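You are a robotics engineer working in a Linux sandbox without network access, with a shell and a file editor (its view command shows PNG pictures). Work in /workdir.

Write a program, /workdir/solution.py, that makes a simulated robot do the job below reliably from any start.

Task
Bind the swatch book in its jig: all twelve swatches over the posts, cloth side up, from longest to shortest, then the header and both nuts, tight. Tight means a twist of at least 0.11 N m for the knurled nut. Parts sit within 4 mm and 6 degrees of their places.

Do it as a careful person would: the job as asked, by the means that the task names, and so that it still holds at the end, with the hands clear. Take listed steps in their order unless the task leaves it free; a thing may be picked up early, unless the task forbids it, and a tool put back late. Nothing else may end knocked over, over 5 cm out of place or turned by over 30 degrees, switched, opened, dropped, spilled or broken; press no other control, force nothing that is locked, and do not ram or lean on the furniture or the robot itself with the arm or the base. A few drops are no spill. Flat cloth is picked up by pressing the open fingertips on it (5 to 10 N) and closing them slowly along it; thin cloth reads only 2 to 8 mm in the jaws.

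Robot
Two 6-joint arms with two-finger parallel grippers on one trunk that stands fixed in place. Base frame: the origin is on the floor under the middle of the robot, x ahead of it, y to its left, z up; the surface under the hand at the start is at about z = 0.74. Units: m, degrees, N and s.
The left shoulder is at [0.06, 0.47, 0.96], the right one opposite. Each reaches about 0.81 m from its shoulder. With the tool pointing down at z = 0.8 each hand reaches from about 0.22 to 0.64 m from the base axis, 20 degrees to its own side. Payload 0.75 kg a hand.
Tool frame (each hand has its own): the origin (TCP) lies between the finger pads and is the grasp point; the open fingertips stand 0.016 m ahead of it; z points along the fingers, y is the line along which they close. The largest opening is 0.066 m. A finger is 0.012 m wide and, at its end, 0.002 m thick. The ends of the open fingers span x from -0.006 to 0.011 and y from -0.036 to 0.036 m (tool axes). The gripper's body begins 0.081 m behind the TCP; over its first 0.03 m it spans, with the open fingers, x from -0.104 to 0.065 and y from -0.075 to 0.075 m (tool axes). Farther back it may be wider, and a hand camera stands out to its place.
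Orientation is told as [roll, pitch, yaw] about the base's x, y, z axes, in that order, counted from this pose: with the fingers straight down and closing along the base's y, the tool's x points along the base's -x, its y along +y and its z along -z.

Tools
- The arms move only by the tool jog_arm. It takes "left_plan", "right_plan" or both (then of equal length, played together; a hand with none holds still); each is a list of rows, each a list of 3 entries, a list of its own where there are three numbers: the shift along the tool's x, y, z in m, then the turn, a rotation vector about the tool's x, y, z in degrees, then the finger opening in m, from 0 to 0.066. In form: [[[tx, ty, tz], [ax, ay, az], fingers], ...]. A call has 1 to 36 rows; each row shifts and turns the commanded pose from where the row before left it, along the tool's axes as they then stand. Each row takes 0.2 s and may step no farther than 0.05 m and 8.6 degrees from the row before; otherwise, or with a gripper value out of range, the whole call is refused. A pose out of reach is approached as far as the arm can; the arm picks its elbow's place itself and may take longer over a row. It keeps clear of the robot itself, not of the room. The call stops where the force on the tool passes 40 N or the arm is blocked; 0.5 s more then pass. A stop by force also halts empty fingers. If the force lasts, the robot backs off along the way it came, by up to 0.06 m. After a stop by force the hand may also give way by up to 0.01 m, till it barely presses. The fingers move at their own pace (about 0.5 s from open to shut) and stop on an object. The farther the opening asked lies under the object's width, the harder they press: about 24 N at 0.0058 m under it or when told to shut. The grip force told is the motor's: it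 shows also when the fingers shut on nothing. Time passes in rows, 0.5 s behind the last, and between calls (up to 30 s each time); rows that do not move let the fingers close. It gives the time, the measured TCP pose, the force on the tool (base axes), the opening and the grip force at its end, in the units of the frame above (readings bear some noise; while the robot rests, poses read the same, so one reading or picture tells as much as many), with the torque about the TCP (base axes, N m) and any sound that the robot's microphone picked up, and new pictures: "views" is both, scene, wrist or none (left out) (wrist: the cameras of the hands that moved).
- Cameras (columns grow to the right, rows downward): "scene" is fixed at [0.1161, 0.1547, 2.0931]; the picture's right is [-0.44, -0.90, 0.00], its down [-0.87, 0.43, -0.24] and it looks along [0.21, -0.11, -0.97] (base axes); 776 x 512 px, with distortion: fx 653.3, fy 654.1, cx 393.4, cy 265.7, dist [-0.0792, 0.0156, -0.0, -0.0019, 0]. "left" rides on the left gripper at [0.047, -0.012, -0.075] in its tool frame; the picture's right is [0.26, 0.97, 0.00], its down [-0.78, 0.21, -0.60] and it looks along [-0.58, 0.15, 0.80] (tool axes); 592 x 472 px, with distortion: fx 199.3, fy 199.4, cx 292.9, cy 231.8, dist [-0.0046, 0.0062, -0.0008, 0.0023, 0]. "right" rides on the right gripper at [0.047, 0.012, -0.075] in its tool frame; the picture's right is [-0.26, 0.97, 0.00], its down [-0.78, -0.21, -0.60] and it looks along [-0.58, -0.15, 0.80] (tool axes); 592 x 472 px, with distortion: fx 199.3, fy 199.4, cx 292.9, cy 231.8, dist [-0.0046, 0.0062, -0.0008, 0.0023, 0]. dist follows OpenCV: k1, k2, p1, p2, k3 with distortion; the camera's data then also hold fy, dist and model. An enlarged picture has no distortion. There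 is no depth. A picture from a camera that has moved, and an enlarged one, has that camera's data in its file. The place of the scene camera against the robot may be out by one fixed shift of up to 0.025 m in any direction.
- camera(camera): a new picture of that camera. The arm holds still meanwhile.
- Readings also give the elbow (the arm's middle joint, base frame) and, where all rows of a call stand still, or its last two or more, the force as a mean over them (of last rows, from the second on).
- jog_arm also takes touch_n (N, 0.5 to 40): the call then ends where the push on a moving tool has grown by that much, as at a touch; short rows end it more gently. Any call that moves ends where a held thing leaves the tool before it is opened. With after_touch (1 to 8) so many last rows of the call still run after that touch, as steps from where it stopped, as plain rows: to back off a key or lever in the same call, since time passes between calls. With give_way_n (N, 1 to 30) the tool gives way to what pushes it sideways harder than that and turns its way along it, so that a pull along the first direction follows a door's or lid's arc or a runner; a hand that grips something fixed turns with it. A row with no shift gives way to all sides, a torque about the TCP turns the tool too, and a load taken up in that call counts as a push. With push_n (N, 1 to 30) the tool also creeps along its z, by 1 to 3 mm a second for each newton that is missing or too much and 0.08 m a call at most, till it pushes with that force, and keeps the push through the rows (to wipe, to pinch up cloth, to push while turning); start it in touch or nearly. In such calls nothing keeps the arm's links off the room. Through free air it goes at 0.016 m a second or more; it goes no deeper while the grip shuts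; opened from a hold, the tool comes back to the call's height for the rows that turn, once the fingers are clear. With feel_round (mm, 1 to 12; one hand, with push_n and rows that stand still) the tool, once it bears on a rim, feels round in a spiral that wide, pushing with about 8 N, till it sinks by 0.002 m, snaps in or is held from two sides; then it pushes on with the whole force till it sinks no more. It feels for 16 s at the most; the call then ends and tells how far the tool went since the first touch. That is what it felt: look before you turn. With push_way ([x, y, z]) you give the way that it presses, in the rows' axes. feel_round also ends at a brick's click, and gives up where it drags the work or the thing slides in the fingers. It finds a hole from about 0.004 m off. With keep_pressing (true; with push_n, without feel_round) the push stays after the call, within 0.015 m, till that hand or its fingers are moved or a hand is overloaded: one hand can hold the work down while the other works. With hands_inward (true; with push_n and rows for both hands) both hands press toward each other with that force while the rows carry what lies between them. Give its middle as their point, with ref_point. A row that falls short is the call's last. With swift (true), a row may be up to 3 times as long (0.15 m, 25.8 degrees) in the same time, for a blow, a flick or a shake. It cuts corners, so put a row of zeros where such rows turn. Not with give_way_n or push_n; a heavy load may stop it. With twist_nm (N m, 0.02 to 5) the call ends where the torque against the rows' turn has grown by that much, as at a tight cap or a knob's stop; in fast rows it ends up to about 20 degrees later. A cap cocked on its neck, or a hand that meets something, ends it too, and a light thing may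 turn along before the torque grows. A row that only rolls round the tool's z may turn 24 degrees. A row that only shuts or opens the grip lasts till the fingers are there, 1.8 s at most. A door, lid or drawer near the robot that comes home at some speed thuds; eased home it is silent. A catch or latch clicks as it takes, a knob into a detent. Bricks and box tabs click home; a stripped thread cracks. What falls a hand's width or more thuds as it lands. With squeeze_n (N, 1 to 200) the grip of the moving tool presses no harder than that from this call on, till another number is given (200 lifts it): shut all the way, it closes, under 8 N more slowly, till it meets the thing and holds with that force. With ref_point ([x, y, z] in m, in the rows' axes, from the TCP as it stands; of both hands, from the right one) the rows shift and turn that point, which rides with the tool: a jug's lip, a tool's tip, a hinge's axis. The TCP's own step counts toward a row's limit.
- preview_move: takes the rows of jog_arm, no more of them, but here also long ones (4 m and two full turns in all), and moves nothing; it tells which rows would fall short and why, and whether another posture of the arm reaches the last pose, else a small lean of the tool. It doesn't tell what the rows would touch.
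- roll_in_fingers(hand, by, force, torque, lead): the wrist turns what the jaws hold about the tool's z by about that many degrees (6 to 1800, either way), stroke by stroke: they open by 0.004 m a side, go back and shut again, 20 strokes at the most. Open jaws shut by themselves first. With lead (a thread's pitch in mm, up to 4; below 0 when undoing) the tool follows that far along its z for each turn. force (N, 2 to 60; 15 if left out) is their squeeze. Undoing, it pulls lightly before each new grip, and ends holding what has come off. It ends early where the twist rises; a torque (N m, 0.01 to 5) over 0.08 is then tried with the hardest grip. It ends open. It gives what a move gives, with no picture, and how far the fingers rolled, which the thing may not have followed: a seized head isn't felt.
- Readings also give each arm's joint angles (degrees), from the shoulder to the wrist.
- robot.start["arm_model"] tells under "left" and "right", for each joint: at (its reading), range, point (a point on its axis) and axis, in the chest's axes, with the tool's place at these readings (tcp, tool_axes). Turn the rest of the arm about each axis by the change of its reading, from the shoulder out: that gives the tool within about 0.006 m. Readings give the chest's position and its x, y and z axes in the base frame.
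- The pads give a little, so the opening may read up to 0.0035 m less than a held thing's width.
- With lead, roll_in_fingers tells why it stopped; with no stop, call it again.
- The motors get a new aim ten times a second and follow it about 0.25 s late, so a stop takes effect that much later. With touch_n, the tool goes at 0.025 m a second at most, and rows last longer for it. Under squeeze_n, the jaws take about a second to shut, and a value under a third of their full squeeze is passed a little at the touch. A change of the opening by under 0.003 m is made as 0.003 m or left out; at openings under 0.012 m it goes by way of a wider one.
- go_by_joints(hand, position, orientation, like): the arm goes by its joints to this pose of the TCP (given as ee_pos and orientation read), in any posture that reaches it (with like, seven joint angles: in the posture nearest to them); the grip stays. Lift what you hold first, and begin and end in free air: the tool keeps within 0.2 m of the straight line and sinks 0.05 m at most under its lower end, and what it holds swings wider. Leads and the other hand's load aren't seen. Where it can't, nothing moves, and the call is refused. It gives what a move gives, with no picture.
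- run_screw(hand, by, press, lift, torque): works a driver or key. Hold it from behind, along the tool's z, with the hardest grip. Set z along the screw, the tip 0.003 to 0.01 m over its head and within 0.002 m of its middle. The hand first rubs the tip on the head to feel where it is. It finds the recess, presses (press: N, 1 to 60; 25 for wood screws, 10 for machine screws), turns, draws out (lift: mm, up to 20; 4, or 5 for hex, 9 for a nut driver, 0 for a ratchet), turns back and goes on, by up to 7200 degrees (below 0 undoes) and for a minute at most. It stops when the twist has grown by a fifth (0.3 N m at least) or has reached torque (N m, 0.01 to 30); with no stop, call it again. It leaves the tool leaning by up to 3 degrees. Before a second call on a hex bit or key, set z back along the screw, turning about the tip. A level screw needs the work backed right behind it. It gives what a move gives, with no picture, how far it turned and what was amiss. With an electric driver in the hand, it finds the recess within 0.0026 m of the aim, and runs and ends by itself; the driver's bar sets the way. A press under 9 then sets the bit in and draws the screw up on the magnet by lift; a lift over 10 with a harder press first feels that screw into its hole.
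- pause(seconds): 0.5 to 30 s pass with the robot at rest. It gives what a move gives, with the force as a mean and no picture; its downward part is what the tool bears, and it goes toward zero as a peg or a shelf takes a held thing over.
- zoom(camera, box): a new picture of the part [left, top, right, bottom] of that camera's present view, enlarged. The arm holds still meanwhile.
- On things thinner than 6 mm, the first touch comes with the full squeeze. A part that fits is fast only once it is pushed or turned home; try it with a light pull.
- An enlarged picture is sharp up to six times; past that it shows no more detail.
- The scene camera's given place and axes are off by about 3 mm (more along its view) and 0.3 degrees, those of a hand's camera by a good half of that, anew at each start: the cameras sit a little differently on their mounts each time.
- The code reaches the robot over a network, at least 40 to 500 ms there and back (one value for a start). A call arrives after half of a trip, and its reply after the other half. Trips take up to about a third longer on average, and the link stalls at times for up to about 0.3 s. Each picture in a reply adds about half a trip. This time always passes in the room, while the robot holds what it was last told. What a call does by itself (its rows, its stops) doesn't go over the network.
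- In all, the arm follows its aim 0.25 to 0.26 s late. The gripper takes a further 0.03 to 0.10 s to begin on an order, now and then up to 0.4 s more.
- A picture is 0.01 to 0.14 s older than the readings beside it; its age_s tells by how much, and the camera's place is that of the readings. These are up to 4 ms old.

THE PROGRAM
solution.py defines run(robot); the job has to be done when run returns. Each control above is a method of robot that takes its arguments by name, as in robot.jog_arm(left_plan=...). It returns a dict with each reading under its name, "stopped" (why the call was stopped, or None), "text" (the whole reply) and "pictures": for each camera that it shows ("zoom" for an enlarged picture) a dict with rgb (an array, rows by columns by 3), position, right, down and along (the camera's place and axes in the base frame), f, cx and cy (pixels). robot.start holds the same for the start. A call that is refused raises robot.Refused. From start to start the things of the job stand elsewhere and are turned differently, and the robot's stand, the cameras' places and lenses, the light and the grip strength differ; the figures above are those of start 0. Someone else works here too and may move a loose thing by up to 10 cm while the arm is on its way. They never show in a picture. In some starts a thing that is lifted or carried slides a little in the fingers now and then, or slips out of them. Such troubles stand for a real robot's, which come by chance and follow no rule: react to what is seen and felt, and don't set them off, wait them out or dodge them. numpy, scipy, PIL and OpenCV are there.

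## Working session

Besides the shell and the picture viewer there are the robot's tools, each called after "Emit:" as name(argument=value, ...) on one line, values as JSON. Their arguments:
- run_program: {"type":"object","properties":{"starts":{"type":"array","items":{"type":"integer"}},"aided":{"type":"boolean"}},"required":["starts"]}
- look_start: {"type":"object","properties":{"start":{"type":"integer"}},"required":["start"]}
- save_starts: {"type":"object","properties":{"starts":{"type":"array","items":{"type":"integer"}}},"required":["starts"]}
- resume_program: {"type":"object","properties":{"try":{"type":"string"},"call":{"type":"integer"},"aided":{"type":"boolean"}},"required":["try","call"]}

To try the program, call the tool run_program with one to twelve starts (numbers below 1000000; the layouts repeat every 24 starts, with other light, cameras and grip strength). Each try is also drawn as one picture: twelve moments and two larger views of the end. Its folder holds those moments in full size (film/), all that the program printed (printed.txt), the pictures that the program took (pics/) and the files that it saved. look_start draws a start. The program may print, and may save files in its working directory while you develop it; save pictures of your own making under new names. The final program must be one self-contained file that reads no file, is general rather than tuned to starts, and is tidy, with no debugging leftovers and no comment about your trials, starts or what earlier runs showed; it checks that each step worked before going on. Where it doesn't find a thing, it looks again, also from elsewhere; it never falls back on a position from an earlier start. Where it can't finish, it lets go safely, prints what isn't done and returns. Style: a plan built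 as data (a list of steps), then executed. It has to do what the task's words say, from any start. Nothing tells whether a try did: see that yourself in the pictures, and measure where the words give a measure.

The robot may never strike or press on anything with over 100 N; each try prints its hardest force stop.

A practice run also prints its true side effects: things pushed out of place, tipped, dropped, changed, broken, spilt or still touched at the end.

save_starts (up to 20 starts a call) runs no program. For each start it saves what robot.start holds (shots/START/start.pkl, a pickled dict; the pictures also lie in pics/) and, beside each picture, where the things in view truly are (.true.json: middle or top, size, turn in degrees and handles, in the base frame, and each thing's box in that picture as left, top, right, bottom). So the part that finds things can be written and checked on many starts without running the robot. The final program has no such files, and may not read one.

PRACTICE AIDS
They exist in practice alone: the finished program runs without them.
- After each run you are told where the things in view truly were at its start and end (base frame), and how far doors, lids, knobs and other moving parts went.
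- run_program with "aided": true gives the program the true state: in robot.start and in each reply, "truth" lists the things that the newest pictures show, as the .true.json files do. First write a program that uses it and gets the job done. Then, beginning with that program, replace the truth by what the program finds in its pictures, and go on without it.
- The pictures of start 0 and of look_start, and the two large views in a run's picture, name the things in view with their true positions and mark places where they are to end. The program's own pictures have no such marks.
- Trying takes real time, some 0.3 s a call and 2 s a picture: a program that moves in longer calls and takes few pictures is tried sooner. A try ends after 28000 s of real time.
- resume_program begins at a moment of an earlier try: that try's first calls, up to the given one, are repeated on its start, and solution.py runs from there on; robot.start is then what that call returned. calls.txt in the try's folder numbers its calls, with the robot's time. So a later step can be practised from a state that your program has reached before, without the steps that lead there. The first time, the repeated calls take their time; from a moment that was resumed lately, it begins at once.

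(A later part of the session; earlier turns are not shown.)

Emit:
run_program(starts=[300,301,302,303,304,305,306,307,308,309,310,311])

```text
start 300: the program ran to its end; ended at 1637 s after 1037 calls; force stops 0; side effects: none; picture: runs/046_start300/film.png
truly, at the start (base frame, m): black swatch middle [0.362, -0.074, 0.756], turned -100.0 degrees; brown swatch middle [0.362, 0.393, 0.756], turned -89.0 degrees; red swatch middle [0.346, -0.161, 0.756], turned -100.0 degrees; orange swatch middle [0.363, 0.305, 0.756], turned -89.0 degrees; yellow swatch middle [0.331, -0.248, 0.756], turned -100.0 degrees; green swatch middle [0.364, 0.217, 0.756], turned -89.0 degrees; teal swatch middle [0.519, -0.192, 0.756], turned -100.0 degrees; blue swatch middle [0.538, 0.306, 0.756], turned -89.0 degrees; purple swatch middle [0.534, -0.106, 0.756], turned -100.0 degrees; pink swatch middle [0.503, -0.279, 0.756], turned -100.0 degrees; beige swatch middle [0.537, 0.394, 0.756], turned -89.0 degrees; white swatch middle [0.539, 0.218, 0.756], turned -89.0 degrees; book header middle [0.287, 0.128, 0.745], turned 84.0 degrees; knurled nut middle [0.612, 0.0, 0.748], turned -176.0 degrees; knurled nut middle [0.687, -0.106, 0.748], turned -111.0 degrees; swatch book back middle [0.452, 0.07, 0.791], turned -90.0 degrees
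truly, at the end (base frame, m): black swatch middle [0.454, 0.071, 0.757], turned -91.0 degrees; brown swatch middle [0.459, 0.07, 0.762], turned -91.0 degrees; red swatch middle [0.464, 0.07, 0.767], turned -90.0 degrees; orange swatch middle [0.468, 0.07, 0.772], turned -90.0 degrees; yellow swatch middle [0.473, 0.07, 0.777], turned -90.0 degrees; green swatch middle [0.478, 0.07, 0.782], turned -90.0 degrees; teal swatch middle [0.484, 0.071, 0.787], turned -91.0 degrees; blue swatch middle [0.489, 0.07, 0.792], turned -91.0 degrees; purple swatch middle [0.494, 0.07, 0.797], turned -91.0 degrees; pink swatch middle [0.499, 0.07, 0.802], turned -91.0 degrees; beige swatch middle [0.504, 0.07, 0.807], turned -91.0 degrees; white swatch middle [0.509, 0.07, 0.812], turned -92.0 degrees; book header middle [0.518, 0.069, 0.819], turned -91.0 degrees; knurled nut middle [0.528, 0.089, 0.832], turned -127.0 degrees; knurled nut middle [0.528, 0.049, 0.832], turned 70.0 degrees
Trouble with the step 'screw the left nut down': a pose is out of reach
The book is bound.

start 301: the program ran to its end; ended at 1737 s after 885 calls; force stops 0; side effects: none; picture: runs/046_start301/film.png
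truly, at the start (base frame, m): black swatch middle [0.355, -0.103, 0.756], turned -86.0 degrees; brown swatch middle [0.417, 0.353, 0.756], turned -95.0 degrees; red swatch middle [0.36, -0.19, 0.756], turned -86.0 degrees; orange swatch middle [0.41, 0.265, 0.756], turned -95.0 degrees; yellow swatch middle [0.366, -0.278, 0.756], turned -86.0 degrees; green swatch middle [0.402, 0.177, 0.756], turned -95.0 degrees; teal swatch middle [0.535, -0.179, 0.756], turned -86.0 degrees; blue swatch middle [0.584, 0.251, 0.756], turned -95.0 degrees; purple swatch middle [0.529, -0.091, 0.756], turned -86.0 degrees; pink swatch middle [0.54, -0.267, 0.756], turned -86.0 degrees; beige swatch middle [0.591, 0.339, 0.756], turned -95.0 degrees; white swatch middle [0.577, 0.163, 0.756], turned -95.0 degrees; book header middle [0.279, 0.114, 0.745], turned 113.0 degrees; knurled nut middle [0.677, -0.223, 0.748], turned -42.0 degrees; knurled nut middle [0.639, -0.169, 0.748], turned 136.0 degrees; ribbed board middle [0.448, -0.185, 0.747], turned -86.0 degrees
truly, at the end (base frame, m): black swatch middle [0.454, 0.017, 0.757], turned -89.0 degrees; brown swatch middle [0.459, 0.02, 0.762], turned -91.0 degrees; red swatch middle [0.464, 0.021, 0.767], turned -91.0 degrees; orange swatch middle [0.469, 0.021, 0.772], turned -91.0 degrees; yellow swatch middle [0.473, 0.02, 0.777], turned -90.0 degrees; green swatch middle [0.479, 0.018, 0.782], turned -89.0 degrees; teal swatch middle [0.483, 0.021, 0.787], turned -91.0 degrees; blue swatch middle [0.488, 0.02, 0.792], turned -91.0 degrees; purple swatch middle [0.493, 0.02, 0.797], turned -91.0 degrees; pink swatch middle [0.499, 0.021, 0.802], turned -92.0 degrees; beige swatch middle [0.503, 0.02, 0.807], turned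 -91.0 degrees; white swatch middle [0.508, 0.02, 0.812], turned -91.0 degrees; book header middle [0.518, 0.02, 0.819], turned -91.0 degrees; knurled nut middle [0.527, -0.001, 0.832], turned -4.0 degrees; knurled nut middle [0.528, 0.039, 0.832], turned 168.0 degrees
The book is bound.

start 302: the program ran to its end; ended at 1496 s after 924 calls; force stops 0; side effects: none; picture: runs/046_start302/film.png
truly, at the start (base frame, m): black swatch middle [0.376, -0.158, 0.756], turned -88.0 degrees; brown swatch middle [0.422, 0.271, 0.756], turned -98.0 degrees; red swatch middle [0.38, -0.246, 0.756], turned -88.0 degrees; orange swatch middle [0.409, 0.184, 0.756], turned -98.0 degrees; yellow swatch middle [0.383, -0.334, 0.756], turned -88.0 degrees; green swatch middle [0.396, 0.097, 0.756], turned -98.0 degrees; teal swatch middle [0.554, -0.239, 0.756], turned -88.0 degrees; blue swatch middle [0.582, 0.159, 0.756], turned -98.0 degrees; purple swatch middle [0.551, -0.151, 0.756], turned -88.0 degrees; pink swatch middle [0.558, -0.326, 0.756], turned -88.0 degrees; beige swatch middle [0.595, 0.246, 0.756], turned -98.0 degrees; white swatch middle [0.569, 0.072, 0.756], turned -98.0 degrees; book header middle [0.277, 0.047, 0.745], turned -137.0 degrees; knurled nut middle [0.663, -0.07, 0.748], turned 39.0 degrees; knurled nut middle [0.647, -0.265, 0.748], turned 122.0 degrees; swatch book back middle [0.452, -0.03, 0.791], turned -90.0 degrees
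truly, at the end (base frame, m): black swatch middle [0.453, -0.03, 0.757], turned -90.0 degrees; brown swatch middle [0.459, -0.028, 0.762], turned -92.0 degrees; red swatch middle [0.463, -0.03, 0.767], turned -91.0 degrees; orange swatch middle [0.469, -0.03, 0.772], turned -91.0 degrees; yellow swatch middle [0.474, -0.03, 0.777], turned -90.0 degrees; green swatch middle [0.478, -0.03, 0.782], turned -90.0 degrees; teal swatch middle [0.484, -0.03, 0.787], turned -91.0 degrees; blue swatch middle [0.488, -0.03, 0.792], turned -91.0 degrees; purple swatch middle [0.493, -0.03, 0.797], turned -91.0 degrees; pink swatch middle [0.499, -0.03, 0.802], turned -91.0 degrees; beige swatch middle [0.503, -0.03, 0.807], turned -91.0 degrees; white swatch middle [0.508, -0.03, 0.812], turned -91.0 degrees; book header middle [0.518, -0.03, 0.819], turned -91.0 degrees; knurled nut middle [0.528, -0.011, 0.832], turned 100.0 degrees; knurled nut middle [0.527, -0.051, 0.832], turned 165.0 degrees
The book is bound.

start 303: the program ran to its end; ended at 1461 s after 992 calls; force stops 0; side effects: none; picture: runs/046_start303/film.png
truly, at the start (base frame, m): black swatch middle [0.413, -0.019, 0.756], turned -109.0 degrees; brown swatch middle [0.403, 0.432, 0.756], turned -85.0 degrees; red swatch middle [0.385, -0.103, 0.756], turned -109.0 degrees; orange swatch middle [0.41, 0.344, 0.756], turned -85.0 degrees; yellow swatch middle [0.356, -0.186, 0.756], turned -109.0 degrees; green swatch middle [0.418, 0.257, 0.756], turned -85.0 degrees; teal swatch middle [0.55, -0.159, 0.756], turned -109.0 degrees; blue swatch middle [0.585, 0.36, 0.756], turned -85.0 degrees; purple swatch middle [0.578, -0.075, 0.756], turned -109.0 degrees; pink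 swatch middle [0.522, -0.242, 0.756], turned -109.0 degrees; beige swatch middle [0.577, 0.447, 0.756], turned -85.0 degrees; white swatch middle [0.592, 0.272, 0.756], turned -85.0 degrees; book header middle [0.303, 0.19, 0.745], turned 144.0 degrees; knurled nut middle [0.598, 0.058, 0.748], turned -85.0 degrees; knurled nut middle [0.559, 0.189, 0.748], turned 29.0 degrees; swatch book back middle [0.452, 0.12, 0.791], turned -90.0 degrees
truly, at the end (base frame, m): black swatch middle [0.453, 0.121, 0.757], turned -91.0 degrees; brown swatch middle [0.458, 0.121, 0.762], turned -91.0 degrees; red swatch middle [0.464, 0.12, 0.767], turned -91.0 degrees; orange swatch middle [0.469, 0.12, 0.772], turned -91.0 degrees; yellow swatch middle [0.473, 0.121, 0.777], turned -91.0 degrees; green swatch middle [0.478, 0.121, 0.782], turned -91.0 degrees; teal swatch middle [0.483, 0.12, 0.787], turned -91.0 degrees; blue swatch middle [0.489, 0.12, 0.792], turned -91.0 degrees; purple swatch middle [0.493, 0.121, 0.797], turned -91.0 degrees; pink swatch middle [0.498, 0.12, 0.802], turned -91.0 degrees; beige swatch middle [0.503, 0.12, 0.807], turned -91.0 degrees; white swatch middle [0.508, 0.12, 0.812], turned -91.0 degrees; book header middle [0.518, 0.12, 0.819], turned -91.0 degrees; knurled nut middle [0.528, 0.139, 0.832], turned -65.0 degrees; knurled nut middle [0.527, 0.099, 0.832], turned 79.0 degrees
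Trouble with the step 'put swatch 5 over the posts': the joints do not allow a move
The book is bound.

start 304: the program ran to its end; ended at 1440 s after 925 calls; force stops 0; side effects: none; picture: runs/046_start304/film.png
truly, at the start (base frame, m): black swatch middle [0.35, -0.126, 0.756], turned -88.0 degrees; brown swatch middle [0.397, 0.346, 0.756], turned -110.0 degrees; red swatch middle [0.352, -0.214, 0.756], turned -88.0 degrees; orange swatch middle [0.366, 0.263, 0.756], turned -110.0 degrees; yellow swatch middle [0.355, -0.302, 0.756], turned -88.0 degrees; green swatch middle [0.336, 0.181, 0.756], turned -110.0 degrees; teal swatch middle [0.527, -0.208, 0.756], turned -88.0 degrees; blue swatch middle [0.53, 0.203, 0.756], turned -110.0 degrees; purple swatch middle [0.525, -0.12, 0.756], turned -88.0 degrees; pink swatch middle [0.53, -0.296, 0.756], turned -88.0 degrees; beige swatch middle [0.561, 0.285, 0.756], turned -110.0 degrees; white swatch middle [0.5, 0.12, 0.756], turned -110.0 degrees; book header middle [0.298, 0.006, 0.745], turned -165.0 degrees; knurled nut middle [0.638, -0.202, 0.748], turned -126.0 degrees; knurled nut middle [0.628, 0.198, 0.748], turned -98.0 degrees; swatch book back middle [0.452, 0.02, 0.791], turned -90.0 degrees
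truly, at the end (base frame, m): black swatch middle [0.455, 0.021, 0.757], turned -91.0 degrees; brown swatch middle [0.46, 0.023, 0.762], turned -92.0 degrees; red swatch middle [0.465, 0.021, 0.767], turned -91.0 degrees; orange swatch middle [0.47, 0.022, 0.772], turned -92.0 degrees; yellow swatch middle [0.474, 0.021, 0.777], turned -91.0 degrees; green swatch middle [0.48, 0.021, 0.782], turned -91.0 degrees; teal swatch middle [0.485, 0.019, 0.787], turned -90.0 degrees; blue swatch middle [0.49, 0.02, 0.792], turned -91.0 degrees; purple swatch middle [0.495, 0.021, 0.797], turned -92.0 degrees; pink swatch middle [0.499, 0.02, 0.802], turned -91.0 degrees; beige swatch middle [0.505, 0.02, 0.807], turned -91.0 degrees; white swatch middle [0.51, 0.02, 0.812], turned -91.0 degrees; book header middle [0.52, 0.02, 0.819], turned -92.0 degrees; knurled nut middle [0.528, -0.001, 0.832], turned -78.0 degrees; knurled nut middle [0.529, 0.039, 0.832], turned -91.0 degrees
The book is bound.

start 305: the program ran to its end; ended at 1495 s after 960 calls; force stops 0; side effects: none; picture: runs/046_start305/film.png
truly, at the start (base frame, m): black swatch middle [0.424, -0.063, 0.756], turned -72.0 degrees; brown swatch middle [0.401, 0.441, 0.756], turned -77.0 degrees; red swatch middle [0.451, -0.147, 0.756], turned -72.0 degrees; orange swatch middle [0.422, 0.355, 0.756], turned -77.0 degrees; yellow swatch middle [0.479, -0.231, 0.756], turned -72.0 degrees; green swatch middle [0.442, 0.269, 0.756], turned -77.0 degrees; teal swatch middle [0.617, -0.092, 0.756], turned -72.0 degrees; blue swatch middle [0.592, 0.395, 0.756], turned -77.0 degrees; purple swatch middle [0.59, -0.009, 0.756], turned -72.0 degrees; pink swatch middle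 [0.645, -0.176, 0.756], turned -72.0 degrees; beige swatch middle [0.572, 0.481, 0.756], turned -77.0 degrees; white swatch middle [0.612, 0.309, 0.756], turned -77.0 degrees; book header middle [0.657, 0.172, 0.745], turned -110.0 degrees; knurled nut middle [0.679, 0.091, 0.748], turned 4.0 degrees; knurled nut middle [0.58, 0.198, 0.748], turned -42.0 degrees; swatch book back middle [0.502, 0.12, 0.791], turned -90.0 degrees
truly, at the end (base frame, m): black swatch middle [0.504, 0.119, 0.757], turned -89.0 degrees; brown swatch middle [0.508, 0.121, 0.762], turned -91.0 degrees; red swatch middle [0.513, 0.12, 0.767], turned -89.0 degrees; orange swatch middle [0.519, 0.119, 0.772], turned -90.0 degrees; yellow swatch middle [0.524, 0.119, 0.777], turned -90.0 degrees; green swatch middle [0.529, 0.12, 0.782], turned -90.0 degrees; teal swatch middle [0.534, 0.119, 0.787], turned -89.0 degrees; blue swatch middle [0.539, 0.119, 0.792], turned -89.0 degrees; purple swatch middle [0.544, 0.119, 0.797], turned -89.0 degrees; pink swatch middle [0.548, 0.119, 0.802], turned -90.0 degrees; beige swatch middle [0.554, 0.119, 0.807], turned -90.0 degrees; white swatch middle [0.559, 0.12, 0.812], turned -90.0 degrees; book header middle [0.568, 0.12, 0.819], turned -90.0 degrees; knurled nut middle [0.578, 0.1, 0.832], turned 62.0 degrees; knurled nut middle [0.578, 0.14, 0.832], turned -29.0 degrees
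The book is bound.

start 306: the program ran to its end; ended at 1293 s after 843 calls; force stops 0; side effects: none; picture: runs/046_start306/film.png
truly, at the start (base frame, m): black swatch middle [0.344, -0.184, 0.756], turned -82.0 degrees; brown swatch middle [0.371, 0.308, 0.756], turned -100.0 degrees; red swatch middle [0.356, -0.271, 0.756], turned -82.0 degrees; orange swatch middle [0.356, 0.222, 0.756], turned -100.0 degrees; yellow swatch middle [0.367, -0.359, 0.756], turned -82.0 degrees; green swatch middle [0.34, 0.135, 0.756], turned -100.0 degrees; teal swatch middle [0.529, -0.248, 0.756], turned -82.0 degrees; blue swatch middle [0.528, 0.19, 0.756], turned -100.0 degrees; purple swatch middle [0.518, -0.161, 0.756], turned -82.0 degrees; pink swatch middle [0.541, -0.336, 0.756], turned -82.0 degrees; beige swatch middle [0.544, 0.277, 0.756], turned -100.0 degrees; white swatch middle [0.512, 0.104, 0.756], turned -100.0 degrees; book header middle [0.241, -0.021, 0.745], turned 85.0 degrees; knurled nut middle [0.566, 0.028, 0.748], turned -99.0 degrees; knurled nut middle [0.532, -0.022, 0.748], turned 32.0 degrees; swatch book back middle [0.402, -0.03, 0.791], turned -90.0 degrees
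truly, at the end (base frame, m): black swatch middle [0.404, -0.03, 0.757], turned -90.0 degrees; brown swatch middle [0.409, -0.029, 0.762], turned -91.0 degrees; red swatch middle [0.414, -0.03, 0.767], turned -90.0 degrees; orange swatch middle [0.419, -0.03, 0.772], turned -90.0 degrees; yellow swatch middle [0.424, -0.03, 0.777], turned -90.0 degrees; green swatch middle [0.429, -0.03, 0.782], turned -90.0 degrees; teal swatch middle [0.434, -0.031, 0.787], turned -90.0 degrees; blue swatch middle [0.438, -0.029, 0.792], turned -91.0 degrees; purple swatch middle [0.443, -0.031, 0.797], turned -91.0 degrees; pink swatch middle [0.448, -0.031, 0.802], turned -91.0 degrees; beige swatch middle [0.454, -0.031, 0.807], turned -91.0 degrees; white swatch middle [0.459, -0.03, 0.812], turned -91.0 degrees; book header middle [0.468, -0.029, 0.819], turned -92.0 degrees; knurled nut middle [0.478, -0.011, 0.832], turned -73.0 degrees; knurled nut middle [0.477, -0.051, 0.832], turned 27.0 degrees
The book is bound.

start 307: the program ran to its end; ended at 1713 s after 959 calls; force stops 0; side effects: none; picture: runs/046_start307/film.png
truly, at the start (base frame, m): black swatch middle [0.341, -0.068, 0.756], turned -89.0 degrees; brown swatch middle [0.358, 0.37, 0.756], turned -98.0 degrees; red swatch middle [0.342, -0.156, 0.756], turned -89.0 degrees; orange swatch middle [0.345, 0.283, 0.756], turned -98.0 degrees; yellow swatch middle [0.343, -0.244, 0.756], turned -89.0 degrees; green swatch middle [0.333, 0.196, 0.756], turned -98.0 degrees; teal swatch middle [0.517, -0.154, 0.756], turned -89.0 degrees; blue swatch middle [0.519, 0.258, 0.756], turned -98.0 degrees; purple swatch middle [0.516, -0.066, 0.756], turned -89.0 degrees; pink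 swatch middle [0.518, -0.242, 0.756], turned -89.0 degrees; beige swatch middle [0.531, 0.345, 0.756], turned -98.0 degrees; white swatch middle [0.506, 0.171, 0.756], turned -98.0 degrees; book header middle [0.248, 0.03, 0.745], turned -178.0 degrees; knurled nut middle [0.598, -0.046, 0.748], turned 125.0 degrees; knurled nut middle [0.549, 0.058, 0.748], turned 16.0 degrees; swatch book back middle [0.402, 0.07, 0.791], turned -90.0 degrees
truly, at the end (base frame, m): black swatch middle [0.405, 0.071, 0.757], turned -91.0 degrees; brown swatch middle [0.409, 0.07, 0.762], turned -90.0 degrees; red swatch middle [0.414, 0.07, 0.767], turned -90.0 degrees; orange swatch middle [0.419, 0.069, 0.772], turned -90.0 degrees; yellow swatch middle [0.424, 0.069, 0.777], turned -90.0 degrees; green swatch middle [0.429, 0.069, 0.782], turned -90.0 degrees; teal swatch middle [0.434, 0.069, 0.787], turned -90.0 degrees; blue swatch middle [0.439, 0.069, 0.792], turned -90.0 degrees; purple swatch middle [0.444, 0.069, 0.797], turned -90.0 degrees; pink swatch middle [0.449, 0.069, 0.802], turned -91.0 degrees; beige swatch middle [0.454, 0.069, 0.807], turned -91.0 degrees; white swatch middle [0.459, 0.069, 0.812], turned -91.0 degrees; book header middle [0.469, 0.069, 0.819], turned -91.0 degrees; knurled nut middle [0.478, 0.049, 0.832], turned 144.0 degrees; knurled nut middle [0.478, 0.089, 0.832], turned 59.0 degrees
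The book is bound.

start 308: the program ran to its end; ended at 1408 s after 897 calls; force stops 0; side effects: none; picture: runs/046_start308/film.png
truly, at the start (base frame, m): black swatch middle [0.35, -0.107, 0.756], turned -84.0 degrees; brown swatch middle [0.399, 0.377, 0.756], turned -103.0 degrees; red swatch middle [0.359, -0.194, 0.756], turned -84.0 degrees; orange swatch middle [0.378, 0.291, 0.756], turned -103.0 degrees; yellow swatch middle [0.367, -0.282, 0.756], turned -84.0 degrees; green swatch middle [0.358, 0.206, 0.756], turned -103.0 degrees; teal swatch middle [0.533, -0.177, 0.756], turned -84.0 degrees; blue swatch middle [0.549, 0.251, 0.756], turned -103.0 degrees; purple swatch middle [0.524, -0.089, 0.756], turned -84.0 degrees; pink swatch middle [0.542, -0.264, 0.756], turned -84.0 degrees; beige swatch middle [0.569, 0.337, 0.756], turned -103.0 degrees; white swatch middle [0.529, 0.166, 0.756], turned -103.0 degrees; book header middle [0.301, 0.005, 0.745], turned -25.0 degrees; knurled nut middle [0.603, -0.096, 0.748], turned -130.0 degrees; knurled nut middle [0.623, -0.239, 0.748], turned -158.0 degrees; ribbed board middle [0.446, -0.185, 0.747], turned -84.0 degrees
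truly, at the end (base frame, m): black swatch middle [0.454, 0.019, 0.757], turned -90.0 degrees; brown swatch middle [0.459, 0.022, 0.762], turned -92.0 degrees; red swatch middle [0.464, 0.019, 0.767], turned -90.0 degrees; orange swatch middle [0.469, 0.021, 0.772], turned -91.0 degrees; yellow swatch middle [0.473, 0.021, 0.777], turned -92.0 degrees; green swatch middle [0.478, 0.022, 0.782], turned -92.0 degrees; teal swatch middle [0.483, 0.022, 0.787], turned -92.0 degrees; blue swatch middle [0.488, 0.021, 0.792], turned -92.0 degrees; purple swatch middle [0.494, 0.021, 0.797], turned -92.0 degrees; pink swatch middle [0.499, 0.021, 0.802], turned -92.0 degrees; beige swatch middle [0.504, 0.02, 0.807], turned -92.0 degrees; white swatch middle [0.509, 0.02, 0.812], turned -92.0 degrees; book header middle [0.518, 0.02, 0.819], turned -92.0 degrees; knurled nut middle [0.528, 0.04, 0.832], turned -103.0 degrees; knurled nut middle [0.527, 0.0, 0.832], turned -105.0 degrees
The book is bound.

start 309: the program ran to its end; ended at 1884 s after 1118 calls; force stops 0; side effects: none; picture: runs/046_start309/film.png
truly, at the start (base frame, m): black swatch middle [0.367, -0.049, 0.756], turned -95.0 degrees; brown swatch middle [0.374, 0.401, 0.756], turned -88.0 degrees; red swatch middle [0.36, -0.136, 0.756], turned -95.0 degrees; orange swatch middle [0.377, 0.313, 0.756], turned -88.0 degrees; yellow swatch middle [0.352, -0.224, 0.756], turned -95.0 degrees; green swatch middle [0.379, 0.225, 0.756], turned -88.0 degrees; teal swatch middle [0.534, -0.151, 0.756], turned -95.0 degrees; blue swatch middle [0.552, 0.318, 0.756], turned -88.0 degrees; purple swatch middle [0.541, -0.063, 0.756], turned -95.0 degrees; pink swatch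 middle [0.527, -0.238, 0.756], turned -95.0 degrees; beige swatch middle [0.549, 0.406, 0.756], turned -88.0 degrees; white swatch middle [0.554, 0.23, 0.756], turned -88.0 degrees; book header middle [0.294, 0.031, 0.745], turned 174.0 degrees; knurled nut middle [0.577, 0.101, 0.748], turned 164.0 degrees; knurled nut middle [0.664, -0.144, 0.748], turned -20.0 degrees; ribbed board middle [0.447, -0.144, 0.747], turned -95.0 degrees
truly, at the end (base frame, m): black swatch middle [0.453, 0.074, 0.757], turned -92.0 degrees; brown swatch middle [0.458, 0.073, 0.762], turned -92.0 degrees; red swatch middle [0.463, 0.071, 0.767], turned -91.0 degrees; orange swatch middle [0.469, 0.071, 0.772], turned -91.0 degrees; yellow swatch middle [0.474, 0.07, 0.777], turned -91.0 degrees; green swatch middle [0.479, 0.072, 0.782], turned -92.0 degrees; teal swatch middle [0.484, 0.071, 0.787], turned -92.0 degrees; blue swatch middle [0.489, 0.071, 0.792], turned -92.0 degrees; purple swatch middle [0.493, 0.071, 0.797], turned -91.0 degrees; pink swatch middle [0.498, 0.071, 0.802], turned -92.0 degrees; beige swatch middle [0.504, 0.071, 0.807], turned -92.0 degrees; white swatch middle [0.509, 0.071, 0.812], turned -93.0 degrees; book header middle [0.518, 0.071, 0.819], turned -92.0 degrees; knurled nut middle [0.528, 0.09, 0.832], turned 165.0 degrees; knurled nut middle [0.527, 0.05, 0.832], turned 17.0 degrees
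Trouble with the step 'put swatch 5 over the posts': stopped in row 7 (left hand): the held thing left the tool; the commanded pose is now the measured one
Trouble with the step 'put swatch 5 over the posts': stopped in row 5 (left hand): the held thing left the tool; the commanded pose is now the measured one
The book is bound.

start 310: the program ran to its end; ended at 1574 s after 1020 calls; force stops 0; side effects: none; picture: runs/046_start310/film.png
truly, at the start (base frame, m): black swatch middle [0.397, -0.08, 0.756], turned -87.0 degrees; brown swatch middle [0.462, 0.4, 0.756], turned -96.0 degrees; red swatch middle [0.402, -0.168, 0.756], turned -87.0 degrees; orange swatch middle [0.454, 0.313, 0.756], turned -96.0 degrees; yellow swatch middle [0.407, -0.256, 0.756], turned -87.0 degrees; green swatch middle [0.445, 0.225, 0.756], turned -96.0 degrees; teal swatch middle [0.577, -0.159, 0.756], turned -87.0 degrees; blue swatch middle [0.628, 0.295, 0.756], turned -96.0 degrees; purple swatch middle [0.572, -0.071, 0.756], turned -87.0 degrees; pink swatch middle [0.581, -0.247, 0.756], turned -87.0 degrees; beige swatch middle [0.637, 0.383, 0.756], turned -96.0 degrees; white swatch middle [0.619, 0.208, 0.756], turned -96.0 degrees; book header middle [0.355, 0.125, 0.745], turned 124.0 degrees; knurled nut middle [0.715, -0.214, 0.748], turned 81.0 degrees; knurled nut middle [0.653, 0.107, 0.748], turned 50.0 degrees; ribbed board middle [0.489, -0.163, 0.747], turned -87.0 degrees
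truly, at the end (base frame, m): black swatch middle [0.504, 0.071, 0.757], turned -91.0 degrees; brown swatch middle [0.509, 0.069, 0.762], turned -90.0 degrees; red swatch middle [0.514, 0.071, 0.767], turned -91.0 degrees; orange swatch middle [0.52, 0.071, 0.772], turned -91.0 degrees; yellow swatch middle [0.523, 0.071, 0.777], turned -91.0 degrees; green swatch middle [0.529, 0.071, 0.782], turned -91.0 degrees; teal swatch middle [0.534, 0.072, 0.787], turned -92.0 degrees; blue swatch middle [0.539, 0.071, 0.792], turned -92.0 degrees; purple swatch middle [0.544, 0.071, 0.797], turned -92.0 degrees; pink swatch middle [0.549, 0.07, 0.802], turned -92.0 degrees; beige swatch middle [0.554, 0.07, 0.807], turned -92.0 degrees; white swatch middle [0.559, 0.071, 0.812], turned -93.0 degrees; book header middle [0.569, 0.071, 0.819], turned -93.0 degrees; knurled nut middle [0.578, 0.049, 0.832], turned -153.0 degrees; knurled nut middle [0.578, 0.089, 0.832], turned 129.0 degrees
The book is bound.

start 311: the program ran to its end; ended at 1702 s after 1118 calls; force stops 0; side effects: none; picture: runs/046_start311/film.png
truly, at the start (base frame, m): black swatch middle [0.431, -0.021, 0.756], turned -88.0 degrees; brown swatch middle [0.412, 0.453, 0.756], turned -93.0 degrees; red swatch middle [0.434, -0.109, 0.756], turned -88.0 degrees; orange swatch middle [0.408, 0.366, 0.756], turned -93.0 degrees; yellow swatch middle [0.437, -0.197, 0.756], turned -88.0 degrees; green swatch middle [0.403, 0.278, 0.756], turned -93.0 degrees; teal swatch middle [0.609, -0.104, 0.756], turned -88.0 degrees; blue swatch middle [0.583, 0.357, 0.756], turned -93.0 degrees; purple swatch middle [0.606, -0.016, 0.756], turned -88.0 degrees; pink swatch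 middle [0.611, -0.191, 0.756], turned -88.0 degrees; beige swatch middle [0.587, 0.445, 0.756], turned -93.0 degrees; white swatch middle [0.578, 0.269, 0.756], turned -93.0 degrees; book header middle [0.358, 0.148, 0.745], turned 76.0 degrees; knurled nut middle [0.559, 0.519, 0.748], turned 137.0 degrees; knurled nut middle [0.632, 0.049, 0.748], turned -135.0 degrees; swatch book back middle [0.502, 0.12, 0.791], turned -90.0 degrees
truly, at the end (base frame, m): black swatch middle [0.504, 0.122, 0.757], turned -92.0 degrees; brown swatch middle [0.509, 0.121, 0.762], turned -91.0 degrees; red swatch middle [0.514, 0.12, 0.767], turned -91.0 degrees; orange swatch middle [0.519, 0.121, 0.772], turned -91.0 degrees; yellow swatch middle [0.524, 0.121, 0.777], turned -91.0 degrees; green swatch middle [0.529, 0.121, 0.782], turned -91.0 degrees; teal swatch middle [0.534, 0.12, 0.787], turned -91.0 degrees; blue swatch middle [0.538, 0.121, 0.792], turned -91.0 degrees; purple swatch middle [0.543, 0.121, 0.797], turned -91.0 degrees; pink swatch middle [0.548, 0.12, 0.802], turned -91.0 degrees; beige swatch middle [0.553, 0.12, 0.807], turned -91.0 degrees; white swatch middle [0.558, 0.121, 0.812], turned -91.0 degrees; book header middle [0.568, 0.121, 0.819], turned -91.0 degrees; knurled nut middle [0.578, 0.14, 0.832], turned 114.0 degrees; knurled nut middle [0.578, 0.1, 0.832], turned 138.0 degrees
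Trouble with the step 'put swatch 12 over the posts': swatch 12 sits too far askew in the fingers
The book is bound.
```

```bash
cd /workdir && cat src/i_nuts.py
```

```text
# ---------------------------------------------------------------- the nuts

LEAD_IN = 0.003               # how far a centred nut drops over its post before the thread takes
RUN_DOWN = 0.006              # and how far it runs on the thread
SEATED = 0.0014               # the widest gap that a picture shows under a seated nut
NIP = 28 * DEG                # in longer strokes a nut that no longer turns would roll out of the fingers
SNUG, TIGHT, HARD = 0.06, 0.11, 0.22          # twists, which the arm counts beyond the friction of its joints


def sight_header(arm, table, nut, T):
    """One picture of the header and of a nut at about this pose; gives the view and the header's pose in it, if it shows."""
    header = table.header
    view = arm.look(np.vstack([apply(header.T, header.corners(0.002)[::2]), apply(T, nut.corners(0.005))]))
    bare = view.covered.copy()
    view.cover(nut.corners(0.001), T)
    for other in table.nuts:
        if other.placed and other is not nut:
            view.cover(other.corners(0.002), other.T)
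    found = best_pose(view, header, [(header.T, [0.004, 0.004, 0.003, 0.5 * DEG, 0.5 * DEG, 3 * DEG])], 0.008)
    view.covered = bare
    return view, found


def gap_under(arm, table, nut):
    """Looks for a nut on its post and gives the gap between it and the header; None if it is not there."""
    expected = nut.T if nut.placed else shift(z=RUN_DOWN) @ table.seat(nut)
    view, header = sight_header(arm, table, nut, expected)
    found = best_pose(view, nut, [(shift(z=rise) @ expected, [0.003, 0.003, 0.002, DEG, DEG, 1e-4]) for rise in (0, -0.005, 0.004)], 0.006)
    if found is None:
        return None
    x, y, z = apply(inv(table.header.T if header is None else header) @ found, FOOT) - (0, nut.post, 0)
    note("  NUT", mm((x, y, z)), "to go", mm(nut.to_go), "NO HEADER" if header is None else "", TRUE_NUT(arm))
    if np.hypot(x, y) > (0.008 if header is None else 0.004):
        return None
    nut.T = level(*found[:3, 3])
    if header is None:
        return nut.to_go
    nut.to_go = np.clip(nut.to_go, z - 0.0013 if z > SEATED else -np.inf, max(z, 0) + 0.0003)
    return z


def swing_round(arm, place, hold, end, pace=7.5 * DEG, **options):
    """Swings the hand about the upright through a place, as far as this azimuth."""
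    start = heading(arm.pose @ inv(hold))
    count = int(abs(end - start) / pace) + 1
    arm.move(*[level(*place, azimuth) @ hold for azimuth in np.linspace(start, end, count + 1)[1:]], **options)


def turn_nut(arm, nut, hold, angle, twist, pace=7.5 * DEG):
    """Turns the gripped nut clockwise and opens the fingers; tells whether its twist ended the stroke."""
    start, stiff = heading(arm.pose @ inv(hold)), False
    try:
        swing_round(arm, nut.T[:3, 3] - PITCH * angle / (2 * np.pi) * UP, hold, start - angle, pace, free=False, twist_nm=twist)
    except Stopped as stop:
        stiff = "torque" in str(stop)
        if not stiff:
            raise
    advance = PITCH * (start - heading(arm.pose @ inv(hold))) / (2 * np.pi)
    note("  TURN", "%.0f of %.0f" % (advance / PITCH * 360, angle / DEG), "%.3f" % twist, "STIFF" if stiff else "free", mm(arm.pose[:3, 3] - apply(nut.T @ hold, (0, 0, 0))), mm(arm.width))
    nut.T, nut.to_go = shift(z=-advance) @ nut.T, nut.to_go - advance
    arm.grip(NUT_OPENING)
    return stiff


def sight_tip(arm, table, over):
    """Holds the nut as low over its post as still lets the camera see the tip, and measures both in one picture."""
    nut = arm.held
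    for higher in (0, 0.004, 0.008, 0.014):
        eye = apply(inv(arm.load), arm.mount[:3, 3])
        clear = 0.003 + higher + 0.012 * (eye[2] + NUT_HEIGHT) / -eye[0]
        travel(arm, arm.pulled_in(over(clear + 0.004)))
        arm.move(arm.pulled_in(over(clear), 0), step=0.004)
        view, header = sight_header(arm, table, nut, arm.pose @ arm.load)
        view.cover(nut.corners(), inspect(arm, view))
        tip = None if header is None else fit_tip(view, header, nut.post)
        if tip is not None:
            return tip
    raise Trouble("the post for %s is not to be seen" % nut.name)


def start_nut(arm, table):
    """Sets the held nut on its post and turns it into the thread."""
    nut, seat = arm.held, table.seat(arm.held)
    half = np.clip(stroke_of(arm, seat, inv(arm.load)), 15 * DEG, 45 * DEG)
    tip = apply(table.header.T, (0, nut.post, TIP_ABOVE_HEADER))

    def over(rise):
        return level(*tip - FOOT + rise * UP, arm.azimuth(seat) + half) @ inv(arm.load)
    for _ in range(4):
        tip = sight_tip(arm, table, over)
        arm.settle(over(0.002), apply(arm.load, FOOT), across=0.001, height=0.003, tries=3)
        for stir in (0, 0.0013, 0.002, 0.003):
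            arm.creep(over(-LEAD_IN - 0.003), apply(arm.load, FOOT), free=False, stir=stir)
            sunk = tip - apply(inspect(arm), FOOT)
            note("  SUNK", mm(stir), mm(sunk))
            if sunk[2] > 0.7 * LEAD_IN:
                break
        if sunk[2] > 0.7 * LEAD_IN and np.hypot(*sunk[:2]) < 0.004:
            nut.T, nut.placed, nut.to_go, arm.held = level(*tip - FOOT - LEAD_IN * UP), True, RUN_DOWN, None
            turn_nut(arm, nut, inv(arm.load), 2 * half, TIGHT)
            return
    raise Trouble("%s did not go onto its post" % nut.name)


def surround(arm, table, nut, hold, half):
    """Brings the open fingers round a nut on its post, at the start of a stroke; gives the gap under the nut."""
    def goal():
        return level(*nut.T[:3, 3], arm.azimuth(nut.T) + half) @ hold
    measured = None
    if arm.in_step and np.linalg.norm(arm.miss(goal())) < 0.01:
        swing_round(arm, nut.T[:3, 3], hold, arm.azimuth(nut.T) + half)
        measured = gap_under(arm, table, nut)
    for rise in (0.02, 0.03, 0.012):
        if measured is None:
            arm.opening = NUT_OPENING
            travel(arm, arm.pulled_in(shift(z=rise) @ goal()))
            measured = gap_under(arm, table, nut)
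            if measured is not None:
                arm.move(goal(), step=0.008)
                measured = gap_under(arm, table, nut) or measured
    if measured is None:
        nut.placed, nut.T = False, None
        raise Trouble("%s is not on its post" % nut.name)
    arm.settle(goal(), across=0.0015, tries=3)
    return measured


def run_down(arm, table, nut, hold):
    """Turns a nut till it bears on the header: in long strokes at first, in short ones near the end."""
    def stroke(longest):
        return np.clip(2 * np.pi * (nut.to_go - 0.0003) / PITCH, 40 * DEG, longest)
    twist, stiff = SNUG, False
    for _ in range(70):
        planned = stroke(2 * stroke_of(arm, table.seat(nut), hold))
        if surround(arm, table, nut, hold, planned / 2) < SEATED and (stiff or nut.to_go < -0.0015):
            return
        twist = min(twist + 0.015 * stiff, TIGHT)
        arm.grip(0)
        stiff = turn_nut(arm, nut, hold, stroke(planned), twist)
    raise Trouble("%s does not run down" % nut.name)


def tighten(arm, table, nut, hold):
    """Nips a seated nut up as hard as the fingers can turn it, and feels in between that it resists."""
    def nip(twist):
        surround(arm, table, nut, hold, NIP / 2)
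        arm.grip(0)
        return turn_nut(arm, nut, hold, NIP, twist, 3.5 * DEG)
    nip(HARD)
    nip(HARD)
    if not any(nip(twist) for twist in [TIGHT, 0.09, 0.075] + [SNUG] * 9):
        raise Trouble("%s does not feel tight" % nut.name)
    nip(HARD)
    if surround(arm, table, nut, hold, 0) > SEATED + 0.0005:
        raise Trouble("%s does not bear on the header" % nut.name)
```

```bash
cd /workdir && ls runs/046_start300; tail -n 12 runs/046_start300/calls.txt | cut -c1-400; cat src/j_job.py
```

```text
calls.txt
film
film.png
pics
printed.txt
solution.py
1026 1627.0 s jog_arm
1027 1627.2 s zoom
1028 1628.5 s jog_arm
1029 1629.4 s jog_arm
1030 1634.5 s jog_arm
1031 1634.6 s camera
1032 1635.1 s zoom
1033 1635.6 s zoom
1034 1636.0 s zoom
1035 1636.5 s zoom
1036 1636.9 s zoom
1037 1637.3 s zoom
# ---------------------------------------------------------------- the job

class Job:
    """The robot's two arms and its table; each method is a step, which raises Trouble if it did not work."""

    def __init__(self, robot):
        self.arms = [Arm(robot, name) for name in ("left", "right")]
        self.table = Table(robot)
        self.working = None       # the arm that is not parked
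        self.upset = False        # whether the last step went wrong
        self.stack_seen = True    # whether the stack has been looked at since then

    def use(self, arm):
        """Parks the other arm, so that this one has the table to itself."""
        if self.working not in (None, arm):
            travel(self.working, park_pose(self.working))
        self.working = arm
        return arm

    def clear_the_view(self):
        for arm in self.arms:
            arm.swing_to(arm.posture(park_pose(arm)))

    def survey(self):
        self.use(None)
        self.table.survey()

    def calibrate(self, arm):
        calibrate(self.use(arm), self.table)

    def leg_at_posts(self, part):
        leg = cheapest(final_legs(self.arms, self.table, Room(self.arms, self.table, part), part))
        self.use(leg.arm)
        return replace(leg, grasp=leg.hold)

    def look_at_posts(self, part):
        """Looks whether a part is on the posts already; tells whether it is."""
        table, leg = self.table, self.leg_at_posts(part)
        arm, seat = leg.arm, table.seat(part)
        if part.kind == "nut":
            seat = level(*seat[:3, 3], arm.azimuth(seat))
        arm.opening = OPEN
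        travel(arm, arm.pulled_in(raised(seat @ leg.hold, POST_TOP + 0.025)))
        if part.kind != "nut":
            return look_at_stack(arm, table, part, table.posts)
        part.to_go = RUN_DOWN
        part.placed = gap_under(arm, table, part) is not None
        return part.placed

    def find(self, part):
        """Looks for a part from above, on the posts, and with each hand, till its place is known."""
        if part.T is None:
            self.survey()
        if part.T is not None and part.missed_at is not None and lies_at(part, part.T, part.missed_at):
            part.T = part.missed_at = None
        if all(other.placed for other in self.table.under(part)) and (part.T is None or self.table.over_posts(part)):
            self.look_at_posts(part)
        for arm in self.arms:
            if part.T is None:
                look_around(self.use(arm), self.table, part)
        if part.T is None:
            raise Trouble("%s is not to be found" % part.name)

    def carry(self, leg):
        note("== LEG", leg.part.name, leg.arm.name, "cost %.1f" % leg.cost, "lean %.0f" % (np.arccos(-leg.hold[2, 2]) / DEG), show(leg.part.T), "STOP " + show(leg.stop) if leg.stop is not None else "")
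        self.use(leg.arm)
        if not take(self.table, leg):
            return
        if leg.stop is not None:
            set_down(leg.arm, self.table, leg.stop)
        elif leg.part.kind == "nut":
            start_nut(leg.arm, self.table)
        else:
            thread(leg.arm, self.table)

    def free_small_parts(self):
        """Takes nuts and header aside if the stack would later be in the way of the hand that fetches them."""
        arms, table = self.arms, self.table
        for _ in range(6):
            legs = (way_aside(arms, table, part) for part in table.nuts + [table.header] if part.T is not None and gets_shut_in(arms, table, part))
            leg = next(filter(None, legs), None)
            if leg is None:
                return
            self.carry(leg)

    def check_stack(self, top):
        top.placed = False
        self.stack_seen = self.look_at_posts(top)
        if not self.stack_seen:
            top.T = None

    def put_on(self, part):
        """Brings a part onto the posts, after any that belongs under it and has come off."""
        for _ in range(12):
            due = next((other for other in self.table.under(part) + [part] if not other.placed), None)
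            if due is None:
                return
            self.find(due)
            if due.placed:
                continue
            if self.table.caught(due):
                ease_home(self.table, self.leg_at_posts(due))
            elif not self.stack_seen and due.kind != "nut" and self.table.under(due) and not self.table.on_others(due):
                self.check_stack(self.table.under(due)[-1])
            else:
                self.carry(next_leg(self.arms, self.table, due))
        raise Trouble("%s does not get home" % part.name)

    def screw_down(self, nut):
        self.put_on(nut)
        leg = self.leg_at_posts(nut)
        run_down(leg.arm, self.table, nut, leg.hold)

    def tighten(self, nut):
        if not nut.placed or nut.to_go > 0.0005:
            self.screw_down(nut)
        leg = self.leg_at_posts(nut)
        tighten(leg.arm, self.table, nut, leg.hold)

    def check_book(self):
        self.use(None)
        wrong = self.table.out_of_order()
        if wrong:
            raise Trouble("not to be seen in the stack: " + ", ".join(part.name for part in wrong))

    def withdraw(self):
        """Empties the working hand and parks it."""
        if self.working is not None:
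            empty_hand(self.working, self.table)
        self.use(None)

    def start_afresh(self):
        self.withdraw()
        self.table.survey()
        self.upset = self.stack_seen = False


@dataclass
class Step:
    what: str
    action: callable
    args: tuple = ()
    vital: bool = True        # whether the later steps depend on it


def make_plan(job):
    table = job.table
    plan = [Step("take the arms out of the camera's view", job.clear_the_view), Step("find the parts", job.survey)]
    plan += [Step("locate the %s hand" % arm.name, job.calibrate, (arm,)) for arm in job.arms]
    plan += [Step("look the table over", job.survey), Step("clear the ground round the jig", job.free_small_parts, vital=False)]
    plan += [Step("put %s over the posts" % part.name, job.put_on, (part,)) for part in table.swatches + [table.header]]
    for nut in table.nuts:
        plan += [Step("screw %s down" % nut.name, job.screw_down, (nut,), vital=False),
                 Step("tighten %s" % nut.name, job.tighten, (nut,), vital=False)]
    plan += [Step("retighten %s" % nut.name, job.tighten, (nut,), vital=False) for nut in table.nuts]
    return plan + [Step("check the book", job.check_book)]


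def attempt(job, step, tries=5):
    """Does a step; after a mishap, starts afresh from what the table then shows. Tells whether it worked."""
    for _ in range(tries):
        try:
            if job.upset:
                job.start_afresh()
            note("==== STEP", step.what, _)
            step.action(*step.args)
            return True
        except Exception as trouble:
            job.upset = True
            print("Trouble with the step '%s': %s" % (step.what, trouble))
            note("!!!!", traceback.format_exc(limit=-3) if not isinstance(trouble, Trouble) else repr(trouble))
    return False


def run(robot):
    job = Job(robot)
    plan, undone = make_plan(job), []
    for index, step in enumerate(plan):
        if not attempt(job, step):
            undone += plan[index:] if step.vital else [step]
            if step.vital:
                break
    attempt(job, Step("take the hands clear", job.withdraw), 3)
    print("Not done: " + "; ".join(step.what for step in undone) if undone else "The book is bound.")
```

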